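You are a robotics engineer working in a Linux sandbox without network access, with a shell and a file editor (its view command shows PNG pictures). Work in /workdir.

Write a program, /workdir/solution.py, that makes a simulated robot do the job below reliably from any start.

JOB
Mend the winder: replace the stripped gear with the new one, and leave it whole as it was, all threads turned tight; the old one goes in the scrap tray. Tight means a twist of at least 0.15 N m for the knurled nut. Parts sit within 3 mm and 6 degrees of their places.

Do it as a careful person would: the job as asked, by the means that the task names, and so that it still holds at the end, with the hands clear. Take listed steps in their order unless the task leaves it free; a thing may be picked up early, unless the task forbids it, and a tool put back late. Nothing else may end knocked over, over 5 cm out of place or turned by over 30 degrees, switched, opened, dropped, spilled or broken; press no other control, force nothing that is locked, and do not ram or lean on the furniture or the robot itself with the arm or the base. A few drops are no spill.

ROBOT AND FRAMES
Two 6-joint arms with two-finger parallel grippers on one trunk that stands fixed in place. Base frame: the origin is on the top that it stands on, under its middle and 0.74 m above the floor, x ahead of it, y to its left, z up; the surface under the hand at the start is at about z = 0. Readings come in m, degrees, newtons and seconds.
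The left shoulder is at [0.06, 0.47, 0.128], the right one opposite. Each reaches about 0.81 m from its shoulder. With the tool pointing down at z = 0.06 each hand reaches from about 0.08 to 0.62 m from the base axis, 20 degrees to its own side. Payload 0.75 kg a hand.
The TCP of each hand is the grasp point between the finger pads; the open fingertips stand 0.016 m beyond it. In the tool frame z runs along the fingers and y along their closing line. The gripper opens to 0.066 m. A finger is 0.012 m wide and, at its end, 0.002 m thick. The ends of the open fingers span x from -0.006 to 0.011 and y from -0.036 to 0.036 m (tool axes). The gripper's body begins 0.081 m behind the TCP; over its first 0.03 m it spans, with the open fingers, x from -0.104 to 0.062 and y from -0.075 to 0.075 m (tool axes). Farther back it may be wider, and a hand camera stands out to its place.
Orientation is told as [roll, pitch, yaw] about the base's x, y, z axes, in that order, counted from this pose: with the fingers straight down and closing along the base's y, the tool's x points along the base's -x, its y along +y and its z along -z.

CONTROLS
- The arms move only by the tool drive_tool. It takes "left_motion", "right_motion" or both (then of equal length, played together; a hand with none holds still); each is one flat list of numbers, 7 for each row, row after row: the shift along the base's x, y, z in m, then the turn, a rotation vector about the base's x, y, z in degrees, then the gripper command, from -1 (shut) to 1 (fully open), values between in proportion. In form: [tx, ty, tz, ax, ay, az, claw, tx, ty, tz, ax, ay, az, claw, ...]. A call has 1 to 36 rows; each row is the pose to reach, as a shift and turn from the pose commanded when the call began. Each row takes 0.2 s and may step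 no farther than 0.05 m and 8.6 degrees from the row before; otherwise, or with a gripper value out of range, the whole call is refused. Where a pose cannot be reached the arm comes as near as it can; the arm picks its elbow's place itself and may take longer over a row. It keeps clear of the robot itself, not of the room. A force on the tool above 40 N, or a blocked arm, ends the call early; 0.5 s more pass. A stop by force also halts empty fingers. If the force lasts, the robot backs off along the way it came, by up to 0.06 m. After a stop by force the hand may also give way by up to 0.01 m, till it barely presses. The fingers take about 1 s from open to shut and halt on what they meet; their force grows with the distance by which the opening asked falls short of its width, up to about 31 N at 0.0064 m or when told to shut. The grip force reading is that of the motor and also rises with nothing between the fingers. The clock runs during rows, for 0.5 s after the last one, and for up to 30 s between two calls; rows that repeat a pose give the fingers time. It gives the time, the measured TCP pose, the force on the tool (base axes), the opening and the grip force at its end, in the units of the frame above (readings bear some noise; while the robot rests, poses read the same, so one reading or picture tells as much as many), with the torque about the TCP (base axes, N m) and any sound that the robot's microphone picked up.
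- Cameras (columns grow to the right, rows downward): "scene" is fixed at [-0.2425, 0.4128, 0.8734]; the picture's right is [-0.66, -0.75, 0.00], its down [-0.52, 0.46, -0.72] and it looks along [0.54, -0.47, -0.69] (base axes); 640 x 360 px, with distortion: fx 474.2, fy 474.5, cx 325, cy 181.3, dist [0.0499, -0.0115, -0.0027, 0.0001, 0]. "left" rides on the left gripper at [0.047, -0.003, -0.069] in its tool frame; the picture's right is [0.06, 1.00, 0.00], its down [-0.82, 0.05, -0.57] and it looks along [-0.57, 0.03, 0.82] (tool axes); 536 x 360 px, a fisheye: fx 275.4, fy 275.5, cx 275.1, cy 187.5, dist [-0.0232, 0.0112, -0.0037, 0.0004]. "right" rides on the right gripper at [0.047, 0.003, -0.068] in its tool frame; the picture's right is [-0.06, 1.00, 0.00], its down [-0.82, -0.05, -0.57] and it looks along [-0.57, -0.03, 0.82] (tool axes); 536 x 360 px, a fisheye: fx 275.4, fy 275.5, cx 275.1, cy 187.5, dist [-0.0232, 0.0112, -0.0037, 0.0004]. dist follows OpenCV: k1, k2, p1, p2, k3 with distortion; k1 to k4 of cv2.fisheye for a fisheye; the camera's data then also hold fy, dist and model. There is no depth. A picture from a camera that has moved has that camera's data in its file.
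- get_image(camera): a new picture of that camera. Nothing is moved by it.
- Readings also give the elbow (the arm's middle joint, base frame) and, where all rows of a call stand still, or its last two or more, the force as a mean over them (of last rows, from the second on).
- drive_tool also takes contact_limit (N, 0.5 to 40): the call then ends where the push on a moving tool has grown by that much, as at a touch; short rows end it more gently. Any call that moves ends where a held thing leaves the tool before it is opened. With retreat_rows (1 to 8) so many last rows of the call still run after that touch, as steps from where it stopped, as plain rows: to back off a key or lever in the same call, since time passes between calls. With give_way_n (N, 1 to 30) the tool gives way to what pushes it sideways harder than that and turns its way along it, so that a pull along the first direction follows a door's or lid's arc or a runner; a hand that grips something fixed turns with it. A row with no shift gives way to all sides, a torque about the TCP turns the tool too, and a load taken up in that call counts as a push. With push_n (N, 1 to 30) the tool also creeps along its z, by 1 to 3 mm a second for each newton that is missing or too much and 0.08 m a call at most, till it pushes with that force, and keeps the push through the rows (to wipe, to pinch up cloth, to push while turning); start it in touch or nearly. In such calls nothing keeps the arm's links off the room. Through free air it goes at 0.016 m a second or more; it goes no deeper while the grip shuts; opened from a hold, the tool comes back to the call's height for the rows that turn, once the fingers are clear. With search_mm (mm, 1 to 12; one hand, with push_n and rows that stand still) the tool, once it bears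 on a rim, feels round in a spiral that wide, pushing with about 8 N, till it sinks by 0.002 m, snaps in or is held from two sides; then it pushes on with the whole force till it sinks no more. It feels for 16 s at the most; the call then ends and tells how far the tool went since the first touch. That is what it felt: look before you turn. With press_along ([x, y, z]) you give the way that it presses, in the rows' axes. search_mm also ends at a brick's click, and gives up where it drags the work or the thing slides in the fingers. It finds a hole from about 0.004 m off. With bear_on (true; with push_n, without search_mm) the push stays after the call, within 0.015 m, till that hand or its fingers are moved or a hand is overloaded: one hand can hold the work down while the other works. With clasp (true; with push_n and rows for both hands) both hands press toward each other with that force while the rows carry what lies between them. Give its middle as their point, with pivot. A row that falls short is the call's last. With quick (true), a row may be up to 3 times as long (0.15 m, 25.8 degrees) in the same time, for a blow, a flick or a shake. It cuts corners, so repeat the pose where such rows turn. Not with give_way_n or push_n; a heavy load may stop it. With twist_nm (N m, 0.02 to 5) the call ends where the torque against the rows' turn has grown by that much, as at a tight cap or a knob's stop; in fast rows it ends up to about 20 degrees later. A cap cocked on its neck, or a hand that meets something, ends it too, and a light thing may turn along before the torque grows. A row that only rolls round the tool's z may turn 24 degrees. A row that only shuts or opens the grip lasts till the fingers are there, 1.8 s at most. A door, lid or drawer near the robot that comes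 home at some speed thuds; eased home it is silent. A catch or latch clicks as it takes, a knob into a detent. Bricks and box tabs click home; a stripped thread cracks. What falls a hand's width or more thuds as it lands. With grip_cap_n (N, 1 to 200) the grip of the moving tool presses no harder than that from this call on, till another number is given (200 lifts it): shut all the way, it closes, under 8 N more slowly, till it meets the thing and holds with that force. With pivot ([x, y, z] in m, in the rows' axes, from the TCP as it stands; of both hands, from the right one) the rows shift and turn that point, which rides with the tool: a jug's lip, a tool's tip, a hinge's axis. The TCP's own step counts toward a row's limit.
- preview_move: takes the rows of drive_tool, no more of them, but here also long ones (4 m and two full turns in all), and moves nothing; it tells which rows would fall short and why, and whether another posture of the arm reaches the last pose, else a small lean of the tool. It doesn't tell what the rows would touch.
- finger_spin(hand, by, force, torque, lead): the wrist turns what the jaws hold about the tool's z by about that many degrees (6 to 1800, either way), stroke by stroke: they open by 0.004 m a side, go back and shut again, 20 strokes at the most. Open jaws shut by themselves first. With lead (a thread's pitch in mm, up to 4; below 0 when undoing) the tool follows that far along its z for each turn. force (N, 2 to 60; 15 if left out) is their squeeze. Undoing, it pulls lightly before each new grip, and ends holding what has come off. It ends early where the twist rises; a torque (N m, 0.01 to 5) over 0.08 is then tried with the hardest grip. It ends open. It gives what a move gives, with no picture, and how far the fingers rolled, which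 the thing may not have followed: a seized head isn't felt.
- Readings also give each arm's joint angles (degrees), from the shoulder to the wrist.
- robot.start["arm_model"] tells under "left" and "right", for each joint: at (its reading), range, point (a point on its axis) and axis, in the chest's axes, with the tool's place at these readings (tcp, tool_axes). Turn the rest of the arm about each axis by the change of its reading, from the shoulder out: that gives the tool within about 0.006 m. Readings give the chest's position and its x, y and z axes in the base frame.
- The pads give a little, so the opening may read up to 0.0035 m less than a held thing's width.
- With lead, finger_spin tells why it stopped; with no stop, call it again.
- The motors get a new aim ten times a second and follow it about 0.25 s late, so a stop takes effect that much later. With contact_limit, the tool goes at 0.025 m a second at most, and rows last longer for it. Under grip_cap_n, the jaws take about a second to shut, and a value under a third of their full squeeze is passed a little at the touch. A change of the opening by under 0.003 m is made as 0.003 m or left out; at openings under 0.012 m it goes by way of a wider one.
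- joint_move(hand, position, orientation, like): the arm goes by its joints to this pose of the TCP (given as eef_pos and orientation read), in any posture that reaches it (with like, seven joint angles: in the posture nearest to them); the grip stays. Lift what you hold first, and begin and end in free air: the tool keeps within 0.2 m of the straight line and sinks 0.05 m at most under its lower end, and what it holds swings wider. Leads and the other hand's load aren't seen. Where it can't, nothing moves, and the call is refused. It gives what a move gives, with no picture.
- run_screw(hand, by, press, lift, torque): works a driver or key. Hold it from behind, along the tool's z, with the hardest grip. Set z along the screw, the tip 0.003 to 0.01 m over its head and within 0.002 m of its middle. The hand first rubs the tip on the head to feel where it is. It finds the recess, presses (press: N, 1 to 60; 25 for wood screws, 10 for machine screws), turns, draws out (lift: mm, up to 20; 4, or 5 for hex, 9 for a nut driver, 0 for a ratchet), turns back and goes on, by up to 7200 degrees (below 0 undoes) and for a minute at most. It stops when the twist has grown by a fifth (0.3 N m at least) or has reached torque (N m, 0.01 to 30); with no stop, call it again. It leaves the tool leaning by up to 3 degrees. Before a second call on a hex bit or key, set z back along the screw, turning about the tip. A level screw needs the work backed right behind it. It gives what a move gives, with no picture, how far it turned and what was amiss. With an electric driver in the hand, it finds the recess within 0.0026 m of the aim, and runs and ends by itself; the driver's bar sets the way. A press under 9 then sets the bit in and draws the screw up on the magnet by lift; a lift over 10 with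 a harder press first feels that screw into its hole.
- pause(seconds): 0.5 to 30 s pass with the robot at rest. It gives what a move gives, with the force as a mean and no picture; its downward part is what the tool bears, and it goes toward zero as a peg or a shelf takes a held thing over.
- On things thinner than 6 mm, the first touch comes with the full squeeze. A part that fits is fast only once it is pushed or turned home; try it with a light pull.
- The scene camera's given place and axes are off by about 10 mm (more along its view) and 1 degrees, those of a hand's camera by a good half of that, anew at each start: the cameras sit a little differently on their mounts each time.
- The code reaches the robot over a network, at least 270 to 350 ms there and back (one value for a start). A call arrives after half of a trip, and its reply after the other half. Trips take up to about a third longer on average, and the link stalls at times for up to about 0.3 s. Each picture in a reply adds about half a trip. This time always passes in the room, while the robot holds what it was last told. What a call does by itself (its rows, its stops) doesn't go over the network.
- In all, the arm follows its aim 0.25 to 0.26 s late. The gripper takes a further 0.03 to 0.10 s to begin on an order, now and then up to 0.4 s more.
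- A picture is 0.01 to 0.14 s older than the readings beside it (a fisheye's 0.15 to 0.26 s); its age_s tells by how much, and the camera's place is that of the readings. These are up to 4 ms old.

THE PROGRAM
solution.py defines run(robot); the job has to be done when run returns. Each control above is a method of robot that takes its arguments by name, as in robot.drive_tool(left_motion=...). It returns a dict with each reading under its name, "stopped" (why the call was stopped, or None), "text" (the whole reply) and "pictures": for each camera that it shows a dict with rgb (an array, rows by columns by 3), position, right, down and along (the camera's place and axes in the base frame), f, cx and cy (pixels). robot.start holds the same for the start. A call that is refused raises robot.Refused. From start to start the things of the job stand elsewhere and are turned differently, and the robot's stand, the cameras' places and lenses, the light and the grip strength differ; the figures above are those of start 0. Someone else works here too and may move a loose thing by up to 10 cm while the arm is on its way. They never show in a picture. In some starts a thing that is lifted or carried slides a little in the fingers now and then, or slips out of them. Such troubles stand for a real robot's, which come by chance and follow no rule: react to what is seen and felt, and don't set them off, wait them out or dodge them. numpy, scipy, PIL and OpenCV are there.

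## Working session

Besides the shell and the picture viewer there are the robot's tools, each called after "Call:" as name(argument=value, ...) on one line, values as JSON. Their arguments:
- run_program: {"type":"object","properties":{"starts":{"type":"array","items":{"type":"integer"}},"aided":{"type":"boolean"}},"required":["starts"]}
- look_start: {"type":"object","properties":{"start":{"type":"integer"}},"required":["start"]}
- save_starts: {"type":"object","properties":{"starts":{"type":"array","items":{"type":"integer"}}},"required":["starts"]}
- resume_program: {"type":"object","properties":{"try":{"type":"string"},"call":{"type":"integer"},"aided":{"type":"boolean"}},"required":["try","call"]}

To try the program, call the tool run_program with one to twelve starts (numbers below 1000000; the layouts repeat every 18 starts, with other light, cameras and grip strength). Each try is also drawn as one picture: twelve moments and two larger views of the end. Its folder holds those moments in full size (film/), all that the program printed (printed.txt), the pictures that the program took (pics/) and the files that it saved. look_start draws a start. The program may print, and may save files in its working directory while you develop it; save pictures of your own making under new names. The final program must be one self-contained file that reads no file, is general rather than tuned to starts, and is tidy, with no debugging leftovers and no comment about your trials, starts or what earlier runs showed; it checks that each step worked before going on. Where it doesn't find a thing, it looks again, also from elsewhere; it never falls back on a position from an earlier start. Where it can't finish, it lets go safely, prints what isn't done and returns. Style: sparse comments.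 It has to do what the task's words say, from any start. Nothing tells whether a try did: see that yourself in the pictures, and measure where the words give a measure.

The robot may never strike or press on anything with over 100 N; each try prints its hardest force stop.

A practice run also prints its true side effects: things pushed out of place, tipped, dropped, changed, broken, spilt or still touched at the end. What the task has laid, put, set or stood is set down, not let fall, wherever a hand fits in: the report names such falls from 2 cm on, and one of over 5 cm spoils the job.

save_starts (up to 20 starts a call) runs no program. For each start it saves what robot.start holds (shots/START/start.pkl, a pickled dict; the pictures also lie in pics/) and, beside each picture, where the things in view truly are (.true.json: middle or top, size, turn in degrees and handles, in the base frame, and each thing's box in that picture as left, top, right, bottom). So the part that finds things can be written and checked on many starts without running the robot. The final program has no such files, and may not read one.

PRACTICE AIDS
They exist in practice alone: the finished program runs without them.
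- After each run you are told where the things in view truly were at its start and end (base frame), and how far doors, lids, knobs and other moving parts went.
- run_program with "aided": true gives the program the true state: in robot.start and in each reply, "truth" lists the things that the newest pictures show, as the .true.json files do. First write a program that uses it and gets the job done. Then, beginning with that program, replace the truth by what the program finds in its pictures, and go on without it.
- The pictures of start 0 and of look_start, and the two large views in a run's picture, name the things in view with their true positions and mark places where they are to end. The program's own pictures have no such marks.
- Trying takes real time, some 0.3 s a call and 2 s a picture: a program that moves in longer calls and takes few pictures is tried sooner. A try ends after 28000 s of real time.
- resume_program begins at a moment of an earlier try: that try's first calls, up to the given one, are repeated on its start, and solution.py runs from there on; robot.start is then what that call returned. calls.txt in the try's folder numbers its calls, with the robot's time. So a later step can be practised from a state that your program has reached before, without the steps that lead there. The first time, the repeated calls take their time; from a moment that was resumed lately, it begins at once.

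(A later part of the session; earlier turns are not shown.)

```bash
cd /workdir; grep -v "^look" runs/012_start64/printed.txt | cut -c1-150 | sed -n 1,110p
```

```text
   t=4 n=1 hand [221.59 -75.9  212.1 ] yaw 80.0 tilt 0.2 F [1.1 2.1 1.2] gap 66.0 sq 0 lead [ 0.17 -0.69  0.45  0.08 -0.14 -0.28]
   t=7 n=4 hand [ 216.7  -104.69  165.44] yaw 80.3 tilt 0.8 F [0.7 4.1 0.7] gap 50.1 sq 0 lead [ 0.17 -0.65  0.45 -0.13 -0.14 -0.28]
    miss [-0.46  0.23  1.   -0.04  0.03  0.21] lead [ 0.27  0.65  0.45 -0.1  -0.14  0.17]
  shut t=12 n=8 hand [ 216.35 -105.58  123.59] yaw 80.1 tilt 0.0 F [ 0.3 -0.2  2.5] gap 33.7 sq 33 lead [ 0.26  0.63  0.39 -0.1  -0.09  0.16]
   [10] drive_tool {} ['clock: 14.2', 'heard: pop']
  pulled t=14 n=10 hand [ 215.24 -105.9   154.66] yaw 80.3 tilt 0.2 F [ 0.4  0.2 -1.8] gap 33.7 sq 33 lead [ 0.02 -0.45 -0.78  0.26  0.34 -0.47]
  down miss 4.7 t=21 n=13 hand [ 431.38 -459.76   70.31] yaw 16.3 tilt 0.8 F [-0.6  0.8  9.1] gap 33.7 sq 33 lead [-0.23  1.09  0.78 -0.01 -0.54 -0.17
  relaxed t=22 n=14 hand [ 429.62 -459.56   70.5 ] yaw 16.4 tilt 0.4 F [-2.1  0.2 -1. ] gap 33.7 sq 33 lead [-0.04  0.02  0.02  0.01 -0.54  0.08]
   t=24 n=15 hand [ 431.1  -459.53   70.84] yaw 16.6 tilt 0.8 F [-0.9 -0.1 -0.3] gap 59.7 sq 0 lead [-0.04  0.06  0.03  0.01 -0.15  0.23]
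    true winding cone [0.439, -0.451, 0.047] -164.0 0 [0.0, 0.094]
    miss [ 0.7   0.   -0.08 -0.21  0.05  0.35] lead [-0.17  0.79  0.45  0.14 -0.14 -0.05]
  shut t=35 n=22 hand [231.72 -10.97  82.01] yaw 79.8 tilt 0.0 F [-1.6 -1.3  4.2] gap 22.9 sq 33 lead [-0.18  0.74  0.33  0.17 -0.15 -0.06]
   [24] drive_tool {} ['clock: 37.7', 'heard: pop']
  pulled t=38 n=24 hand [233.39 -10.49 110.26] yaw 79.8 tilt 0.1 F [-0.5 -0.1 -1.9] gap 22.7 sq 33 lead [-0.08 -1.08  0.09 -0.13 -0.48 -0.51]
   [25] STOPPED stopped in row 16 (right hand): the held thing left the tool; the commanded pose is now the measured one
  down miss -1.4 t=44 n=27 hand [ 429.3  -343.9    18.09] yaw 89.6 tilt 18.6 F [0.9 1.5 4.1] gap 0.0 sq 26 lead [-0.05  1.   -0.31  0.26  1.06 -0.52]
  down miss 2.5 t=45 n=28 hand [ 429.14 -343.94   17.97] yaw 89.7 tilt 18.6 F [-2.1  0.7 13.2] gap 0.0 sq 26 lead [-0.2   1.36 -0.09  0.14  0.34  0.1 
  down miss 6.4 t=47 n=29 hand [ 429.04 -344.05   17.87] yaw 89.4 tilt 18.6 F [-8.2 -1.2 13.9] gap 0.0 sq 26 lead [-0.29  2.01 -1.13  0.34  0.47 -0.01
  relaxed t=48 n=30 hand [ 428.96 -343.94   18.2 ] yaw 89.3 tilt 18.5 F [-0.8 -0.4  5.6] gap 0.0 sq 26 lead [-0.05  0.26 -0.33  0.15  0.43 -0.33]
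   t=50 n=31 hand [ 432.95 -342.64   19.29] yaw 89.6 tilt 18.3 F [3.4 0.4 1.6] gap 39.6 sq 0 lead [-0.11  0.48 -0.4   0.72  1.53 -0.54]
    true winder crank [0.419, -0.387, 0.011] -93.0 90 [-0.004, 0.025]
    miss [-0.84 -0.2  -0.47  0.22 -0.15 -0.04] lead [ 0.17  0.58  0.45 -0.13 -0.14  0.28]
    miss [ 1.48  1.53  1.42  0.53 -0.69  0.14] lead [0.14 0.52 0.11 0.13 0.14 0.3 ]
    miss [ 0.35 -0.5   1.86 -0.08 -0.41  0.1 ] lead [ 0.17  0.48  0.06 -0.13 -0.14  0.32]
  at nut t=68 n=41 hand [ 177.03 -134.8    66.06] yaw -89.6 tilt 0.3 F [-0.1  0.3  0.3] gap 40.0 sq 0 lead [-0.03 -0.01 -0.01  0.3  -0.14  0.01]
  stroke rise 0.7 t=73 n=42 hand [ 176.   -136.33   66.73] yaw -129.7 tilt 0.2 F [  0.4   2.  -11. ] gap 24.2 sq 33 lead [-0.05 -0.1  -0.84  0.29  0.9
  stroke rise 2.2 t=81 n=43 hand [ 177.54 -135.03   69.19] yaw -129.7 tilt 0.5 F [  1.1   4.  -10.6] gap 24.4 sq 33 lead [ 0.08  0.09 -0.75  0.37  1.2
  stroke rise 1.8 t=90 n=44 hand [ 176.59 -136.07   69.68] yaw -129.6 tilt 0.3 F [ 0.6  2.8 -9.4] gap 24.8 sq 33 lead [ 0.03  0.11 -0.86  0.32  1.07  
  stroke rise 1.3 t=98 n=45 hand [ 176.93 -135.34   70.05] yaw -129.9 tilt 0.2 F [  1.6   3.4 -10.1] gap 24.1 sq 33 lead [-0.05 -0.1  -0.7   0.51  1.0
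  stroke rise 2.0 t=107 n=46 hand [ 177.2  -135.52   71.7 ] yaw -129.8 tilt 0.5 F [ 0.8  2.9 -8.7] gap 24.7 sq 33 lead [ 0.08  0.15 -0.86  0.36  1.3  
    true knurled nut [0.272, 0.032, 0.056] -100.0 0 [0.049, 0.063]
    true knurled nut [0.177, -0.137, 0.06] 57.0 0 [0.053, 0.067]
  stroke rise 1.4 t=116 n=48 hand [ 178.26 -133.94   71.92] yaw -130.2 tilt 0.9 F [ 1.3  3.8 -9.7] gap 24.2 sq 33 lead [ 0.1   0.08 -0.84  0.39  1.41 
    true knurled nut [0.272, 0.031, 0.056] -99.0 0 [0.049, 0.063]
    true knurled nut [0.177, -0.137, 0.061] 11.0 0 [0.054, 0.068]
  stroke rise 2.0 t=125 n=50 hand [ 177.75 -134.71   73.47] yaw -130.4 tilt 0.5 F [ 1.   0.9 -2.6] gap 24.2 sq 33 lead [ 0.    0.1  -0.75  0.5   0.88 
    true knurled nut [0.272, 0.031, 0.056] -99.0 0 [0.049, 0.063]
    true knurled nut [0.176, -0.138, 0.063] -28.0 0 [0.056, 0.07]
  stroke rise 1.5 t=134 n=52 hand [ 177.87 -134.54   73.81] yaw -130.0 tilt 0.6 F [ 0.8  1.2 -1.2] gap 24.8 sq 33 lead [ 0.08 -0.03 -0.75  0.36  0.93 
    true knurled nut [0.272, 0.031, 0.056] -99.0 0 [0.049, 0.063]
    true knurled nut [0.176, -0.138, 0.062] -71.0 0 [0.055, 0.069]
  stroke rise 1.3 t=143 n=54 hand [ 178.09 -134.22   74.53] yaw -130.1 tilt 0.5 F [ 1.3  2.4 -1.8] gap 24.1 sq 33 lead [-0.04 -0.06 -0.75  0.67  1.05 
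    true knurled nut [0.272, 0.031, 0.056] -99.0 0 [0.049, 0.063]
    true knurled nut [0.176, -0.138, 0.063] -113.0 0 [0.056, 0.07]
  stroke rise 2.4 t=152 n=56 hand [ 177.65 -134.53   76.61] yaw -130.2 tilt 0.7 F [ 1.9  2.3 -2.3] gap 24.8 sq 33 lead [ 0.    0.14 -0.79  0.51  0.96 
    true knurled nut [0.272, 0.031, 0.056] -99.0 0 [0.049, 0.063]
    true knurled nut [0.176, -0.138, 0.063] -157.0 1 [0.056, 0.07]
   t=155 n=58 hand [ 177.71 -136.38   96.26] yaw -130.1 tilt 0.7 F [ 0.   0.8 -2.2] gap 24.8 sq 33 lead [-0.01 -0.21 -0.97  0.33  0.41  0.05]
    true knurled nut [0.272, 0.031, 0.056] -99.0 0 [0.049, 0.063]
    true knurled nut [0.177, -0.14, 0.083] -157.0 1 [0.076, 0.09]
[ -1.81  -0.72  20.06   0.38  -3.32 -29.87]
  down miss 2.5 t=164 n=62 hand [ 401.87 -199.03   20.61] yaw 96.2 tilt 0.3 F [-2.2 -3.1  3.4] gap 24.8 sq 33 lead [-0.14  0.76 -0.    0.43 -0.55  0.1
  down miss 6.3 t=165 n=63 hand [ 402.19 -198.6    20.4 ] yaw 96.1 tilt 0.2 F [-0.2 -1.5 10.5] gap 24.8 sq 33 lead [-0.1   1.27  0.88  0.45 -0.66  0.5
  relaxed t=166 n=64 hand [ 401.76 -198.86   20.71] yaw 96.3 tilt 0.4 F [-0.8 -1.2 -0.5] gap 24.8 sq 33 lead [-0.13  0.03  0.01  0.3  -0.18 -0.09]
   t=168 n=65 hand [ 401.55 -198.74   20.91] yaw 96.5 tilt 0.3 F [-1.2 -0.2  0.2] gap 39.8 sq 0 lead [-0.12  0.05  0.03  0.21 -0.24  0.19]
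    true knurled nut [0.272, 0.031, 0.056] -99.0 0 [0.049, 0.063]
    true knurled nut [0.401, -0.192, 0.007] 70.0 0 [0.0, 0.014]
    miss [ 0.21 -1.32 -3.5  -0.17 -0.09 -0.24] lead [-0.17 -0.86  0.45 -0.13 -0.14 -0.09]
    miss [-0.15  0.84  1.71  0.21  0.02  0.03] lead [-0.14  0.86  0.45 -0.13 -0.14  0.28]
    miss [-0.38  1.79  1.9   0.32 -0.49  0.49] lead [ 0.08  0.79  0.55  0.13 -0.14  0.09]
    miss [-1.06 -0.21  2.35 -0.3  -0.47  0.01] lead [ 0.14  0.75  0.44  0.13 -0.14 -0.28]
    miss [ 0.73 -0.95  0.11 -0.5  -0.68 -0.19] lead [ 0.04 -0.86 -0.45  0.13  0.14 -0.15]
  at nut t=192 n=78 hand [275.5   32.65  70.28] yaw -93.5 tilt 0.7 F [-0.2  1.3  0.3] gap 39.8 sq 0 lead [ 0.01  0.01  0.01 -0.01  0.25 -0.  ]
  stroke rise 0.7 t=197 n=79 hand [275.9   31.96  71.01] yaw -135.2 tilt 0.9 F [ 1.5 -0.1 -5.8] gap 24.2 sq 33 lead [ 0.06  0.13 -1.03  0.11  1.41 -0.
  stroke rise 4.7 t=206 n=80 hand [276.64  32.81  75.92] yaw -135.5 tilt 1.5 F [ 0.9  0.3 -3.7] gap 24.2 sq 33 lead [ 0.11  0.64 -1.2   0.08  1.8  -0.
  stroke rise 4.5 t=214 n=81 hand [278.51  33.27  76.62] yaw -135.4 tilt 1.7 F [ 1.1  2.2 -7.3] gap 23.1 sq 33 lead [ 0.36  0.41 -0.82 -0.13  1.76 -0.
  stroke rise 5.0 t=222 n=82 hand [279.73  33.78  77.95] yaw -135.5 tilt 2.0 F [ 4.3  6.5 -3.4] gap 22.4 sq 33 lead [ 0.42  0.44 -0.79 -0.03  2.01 -0.
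  stroke rise 2.5 t=231 n=83 hand [277.37  31.87  76.34] yaw -135.4 tilt 1.2 F [ 0.5  0.1 -7. ] gap 24.1 sq 33 lead [ 0.21  0.38 -1.14  0.17  1.68 -0.
    true knurled nut [0.271, 0.029, 0.06] -29.0 0 [0.053, 0.067]
    true knurled nut [0.401, -0.192, 0.007] 70.0 0 [0.0, 0.014]
  stroke rise 5.1 t=240 n=85 hand [281.18  32.91  79.86] yaw -136.0 tilt 1.7 F [ 1.5  1.  -2.1] gap 22.0 sq 33 lead [ 0.46  0.4  -0.63 -0.02  1.58 -0.
    true knurled nut [0.27, 0.027, 0.061] -107.0 0 [0.054, 0.068]
    true knurled nut [0.401, -0.192, 0.007] 70.0 0 [0.0, 0.014]
   t=243 n=87 hand [281.43  32.14  86.33] yaw -136.2 tilt 1.3 F [  1.2   3.7 -10.9] gap 21.8 sq 33 lead [ 0.18 -1.27 -2.39 -0.01  1.86  0.35]
    true knurled nut [0.27, 0.025, 0.067] -107.0 1 [0.06, 0.075]
    true knurled nut [0.401, -0.192, 0.007] 70.0 0 [0.0, 0.014]
[ -8.39  -1.37  25.83  -0.4   -1.26 -34.94]
   [89] STOPPED stopped in row 4 (right hand): the held thing left the tool; the commanded pose is now the measured one
  down miss -3.0 t=253 n=91 hand [ 395.49 -112.74   20.99] yaw 102.9 tilt 4.6 F [0.5 1.  1. ] gap 0.0 sq 25 lead [-1.98  1.01 -0.72  5.02  1.97 -3.89]
  down miss -1.3 t=254 n=92 hand [ 395.93 -113.15   18.67] yaw 102.9 tilt 4.6 F [-1.4 -2.5  1.1] gap 0.0 sq 25 lead [-1.92  1.11 -1.46  5.05  1.92 -4.
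  down miss -0.0 t=256 n=93 hand [ 397.63 -111.6    15.96] yaw 103.0 tilt 4.7 F [-0.1 -0.8  0.9] gap 0.0 sq 25 lead [-1.89  1.09 -1.16  5.08  2.11 -4.
  down miss 3.8 t=257 n=94 hand [ 397.75 -111.6    15.77] yaw 103.0 tilt 4.7 F [-2.6 -3.9  6.6] gap 0.0 sq 25 lead [-1.89  1.42 -0.95  5.12  1.59 -4.3
  relaxed t=259 n=95 hand [ 402.   -109.7    16.57] yaw 102.5 tilt 9.6 F [1.3 1.9 0.2] gap 0.0 sq 25 lead [-1.59  0.26 -0.73  5.29  1.82 -4.57]
   t=260 n=96 hand [ 404.44 -108.81   18.95] yaw 102.5 tilt 10.2 F [3.5 3.6 3.8] gap 39.5 sq 0 lead [-1.57  0.55 -0.84  5.73  2.46 -4.79]
    true knurled nut [0.267, 0.025, 0.061] -126.0 0 [0.054, 0.068]
    true knurled nut [0.401, -0.192, 0.007] 70.0 0 [0.0, 0.014]
    miss [ 2.18  0.23 -3.66 -0.08 -0.41 -0.41] lead [ 0.17 -0.69  0.45 -0.13 -0.14  0.28]
    miss [-0.01  0.59  1.89 -0.01  0.18 -0.48] lead [ 0.19  0.69  0.45 -0.13 -0.14  0.28]
  shut t=274 n=104 hand [224.02 -60.19  66.04] yaw -11.1 tilt 0.7 F [0.3 3.8 2.7] gap 11.4 sq 33 lead [ 0.07  0.6   0.57  0.16  0.31 -0.38]
  pulled t=277 n=106 hand [223.06 -60.41  73.95] yaw -11.1 tilt 0.8 F [ 2.1  7.  -9. ] gap 11.4 sq 34 lead [-0.07 -1.18 -0.51  0.02  0.64 -0.17]
    true gear cover [0.219, -0.061, 0.062] -99.0 1 [0.048, 0.076]
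    true crank gear [0.226, -0.021, 0.048] -99.0 0 [0.018, 0.078]
    true spindle gear [0.211, -0.116, 0.044] -99.0 0 [0.018, 0.07]
  pulled t=279 n=108 hand [222.56 -63.69  81.5 ] yaw -11.0 tilt 1.2 F [  2.3   5.9 -10.8] gap 11.8 sq 33 lead [-0.32 -1.69 -1.03  0.51  0.59 -0.74]
    true gear cover [0.218, -0.065, 0.068] -99.0 5 [0.046, 0.089]
    true crank gear [0.224, -0.026, 0.048] -100.0 0 [0.018, 0.078]
    true spindle gear [0.209, -0.121, 0.044] -99.0 0 [0.018, 0.07]
  pulled t=282 n=110 hand [221.81 -69.42  92.97] yaw -11.1 tilt 3.7 F [  0.7   1.  -16.4] gap 12.1 sq 33 lead [-0.09 -2.41 -1.67  0.41 -0.11 -0.46]
    true gear cover [0.217, -0.071, 0.078] -99.0 9 [0.048, 0.107]
    true crank gear [0.223, -0.033, 0.051] -100.0 1 [0.021, 0.082]
    true spindle gear [0.207, -0.127, 0.046] -100.0 1 [0.019, 0.072]
   [112] STOPPED stopped in row 6 (right hand): the arm was blocked; the commanded pose is now the measured one
   [114] STOPPED stopped in row 13 (right hand): the force on the tool passed its limit at 40 N (the readings are from after the stop); the commanded 
  down miss 70.2 t=289 n=114 hand [ 184.21 -139.66   91.58] yaw 35.1 tilt 15.5 F [-0.2 -1.9  0.4] gap 18.3 sq 33 lead [-10.12  -2.66   1.86  20.99  -5
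  relaxed t=291 n=115 hand [ 178.01 -137.18   94.92] yaw 33.6 tilt 32.3 F [-3.8 -1.5  5.2] gap 19.1 sq 33 lead [ -8.64  -5.02   2.77  13.74  -8.81 -14
   t=292 n=116 hand [ 180.12 -138.69   96.2 ] yaw 34.6 tilt 33.6 F [-2.3 -2.5  5. ] gap 29.6 sq 0 lead [ -8.81  -5.21   2.79  14.74  -9.58 -13.59]
   [117] STOPPED stopped in row 10 (right hand): the force on the tool passed its limit at 45 N (the readings are from after the stop); the commanded 
    true gear cover [0.145, -0.235, 0.073] -58.0 9 [0.044, 0.102]
{'name': 'yarn winder', 'centre': [0.148, -0.251, 0.058], 'size': [0.27, 0.12, 0.117], 'yaw': -62.0, 'tilt': 0, 'foot_top_z': [0.0, 0.117]}
{'name': 'crank gear', 'centre': [0.121, -0.203, 0.048], 'size': [0.075, 0.075, 0.06], 'yaw': -66.0, 'tilt': 0, 'foot_top_z': [0.018, 0.078]}
```

```bash
cd /workdir && ls -la . src tmp runs && wc -l src/* && cat build.sh
```

```text
.:
total 80
drwxr-xr-x  8 agent agent  4096 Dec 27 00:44 .
drwxr-xr-x 22 root  root   4096 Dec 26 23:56 ..
-rwxr-xr-x  1 agent agent   126 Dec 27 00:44 build.sh
drwxr-xr-x  2 agent agent  4096 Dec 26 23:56 pics
drwxr-xr-x 16 agent agent  4096 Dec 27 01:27 runs
drwxr-xr-x 38 agent agent  4096 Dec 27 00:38 shots
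-rw-r--r--  1 agent agent 44386 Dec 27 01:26 solution.py
drwxr-xr-x  2 agent agent  4096 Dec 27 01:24 src
drwxr-xr-x  3 agent agent  4096 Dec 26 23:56 start0
drwxr-xr-x  3 agent agent  4096 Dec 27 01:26 tmp

runs:
total 64
drwxr-xr-x 16 agent agent 4096 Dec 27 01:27 .
drwxr-xr-x  8 agent agent 4096 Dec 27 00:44 ..
drwxr-xr-x  3 agent agent 4096 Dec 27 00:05 002_start1
drwxr-xr-x  4 agent agent 4096 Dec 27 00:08 003_start3
drwxr-xr-x  4 agent agent 4096 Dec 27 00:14 004_start10
drwxr-xr-x  4 agent agent 4096 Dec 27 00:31 005_start10
drwxr-xr-x  4 agent agent 4096 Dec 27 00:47 007_start10
drwxr-xr-x  4 agent agent 4096 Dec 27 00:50 008_start10
drwxr-xr-x  4 agent agent 4096 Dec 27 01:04 009_start10
drwxr-xr-x  4 agent agent 4096 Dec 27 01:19 010_start10
drwxr-xr-x  4 agent agent 4096 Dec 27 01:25 011_start10
drwxr-xr-x  4 agent agent 4096 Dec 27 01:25 011_start28
drwxr-xr-x  4 agent agent 4096 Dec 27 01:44 012_start10
drwxr-xr-x  4 agent agent 4096 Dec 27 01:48 012_start28
drwxr-xr-x  4 agent agent 4096 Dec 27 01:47 012_start46
drwxr-xr-x  4 agent agent 4096 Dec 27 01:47 012_start64

src:
total 72
drwxr-xr-x 2 agent agent  4096 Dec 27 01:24 .
drwxr-xr-x 8 agent agent  4096 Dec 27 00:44 ..
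-rw-r--r-- 1 agent agent  5452 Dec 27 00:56 a_geom.py
-rw-r--r-- 1 agent agent 12694 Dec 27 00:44 b_vision.py
-rw-r--r-- 1 agent agent  1635 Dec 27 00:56 c_model.py
-rw-r--r-- 1 agent agent 11319 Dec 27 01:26 d_arm.py
-rw-r--r-- 1 agent agent  2556 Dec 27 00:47 dev.py
-rw-r--r-- 1 agent agent  5138 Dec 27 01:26 e_world.py
-rw-r--r-- 1 agent agent  1530 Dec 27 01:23 exp1.py
-rw-r--r-- 1 agent agent  2004 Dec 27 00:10 explore1.py
-rw-r--r-- 1 agent agent  4062 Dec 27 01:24 run1.py

tmp:
total 13336
drwxr-xr-x 3 agent agent    4096 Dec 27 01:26 .
drwxr-xr-x 8 agent agent    4096 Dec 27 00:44 ..
-rw-r--r-- 1 agent agent 1723022 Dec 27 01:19 a.png
-rw-r--r-- 1 agent agent   38911 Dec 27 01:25 all.py
-rw-r--r-- 1 agent agent 2170489 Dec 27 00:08 b.png
-rw-r--r-- 1 agent agent    1034 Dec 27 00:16 colstat.py
-rw-r--r-- 1 agent agent     976 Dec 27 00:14 crop.py
-rw-r--r-- 1 agent agent  278180 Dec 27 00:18 f19.png
-rw-r--r-- 1 agent agent  273879 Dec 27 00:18 f2.png
-rw-r--r-- 1 agent agent  283627 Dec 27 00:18 f21.png
-rw-r--r-- 1 agent agent  284239 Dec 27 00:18 f22.png
-rw-r--r-- 1 agent agent    4088 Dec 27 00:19 fing.py
-rw-r--r-- 1 agent agent   60448 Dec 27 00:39 fr.npy
-rw-r--r-- 1 agent agent    1353 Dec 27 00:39 fr.py
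-rw-r--r-- 1 agent agent     577 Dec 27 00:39 fr2.py
-rw-r--r-- 1 agent agent     579 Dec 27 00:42 fr3.py
-rw-r--r-- 1 agent agent     932 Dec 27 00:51 fr4.py
-rw-r--r-- 1 agent agent    1148 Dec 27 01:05 fr5.py
-rw-r--r-- 1 agent agent     528 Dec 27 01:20 fr6.py
-rw-r--r-- 1 agent agent    3954 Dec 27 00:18 geo1.pkl
-rw-r--r-- 1 agent agent    3052 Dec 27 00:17 geo1.py
-rw-r--r-- 1 agent agent    4047 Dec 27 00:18 geo2.pkl
-rw-r--r-- 1 agent agent    1523 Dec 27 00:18 geo2.py
-rw-r--r-- 1 agent agent    2107 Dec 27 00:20 kin.py
-rw-r--r-- 1 agent agent  136675 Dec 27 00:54 lay.png
-rw-r--r-- 1 agent agent    1417 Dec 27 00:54 lay.py
-rw-r--r-- 1 agent agent     510 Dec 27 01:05 lib.py
-rw-r--r-- 1 agent agent     810 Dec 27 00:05 ls.py
-rw-r--r-- 1 agent agent 2074369 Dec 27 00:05 m0.png
-rw-r--r-- 1 agent agent 2100505 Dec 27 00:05 m1.png
-rw-r--r-- 1 agent agent 2186228 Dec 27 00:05 m2.png
drwxr-xr-x 2 agent agent    4096 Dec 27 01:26 mock
-rw-r--r-- 1 agent agent    2386 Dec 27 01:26 mock.py
-rw-r--r-- 1 agent agent     728 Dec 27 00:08 mont.py
-rw-r--r-- 1 agent agent     278 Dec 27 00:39 mount10.pkl
-rw-r--r-- 1 agent agent      52 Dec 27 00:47 t.py
-rw-r--r-- 1 agent agent     972 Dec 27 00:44 t1.py
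-rw-r--r-- 1 agent agent     188 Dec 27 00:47 t2.py
-rw-r--r-- 1 agent agent     505 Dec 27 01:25 t3.py
-rw-r--r-- 1 agent agent    7152 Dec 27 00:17 trk.py
-rw-r--r-- 1 agent agent 1865278 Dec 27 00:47 w.pkl
-rw-r--r-- 1 agent agent   39205 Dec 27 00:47 x.py
  168 src/a_geom.py
  261 src/b_vision.py
   36 src/c_model.py
  233 src/d_arm.py
   48 src/dev.py
  100 src/e_world.py
   27 src/exp1.py
   35 src/explore1.py
   63 src/run1.py
  971 total
#!/bin/bash
# build.sh extra-files... : joins the sources into solution.py
cd /workdir; cat src/[a-z]_*.py "$@" > solution.py
```

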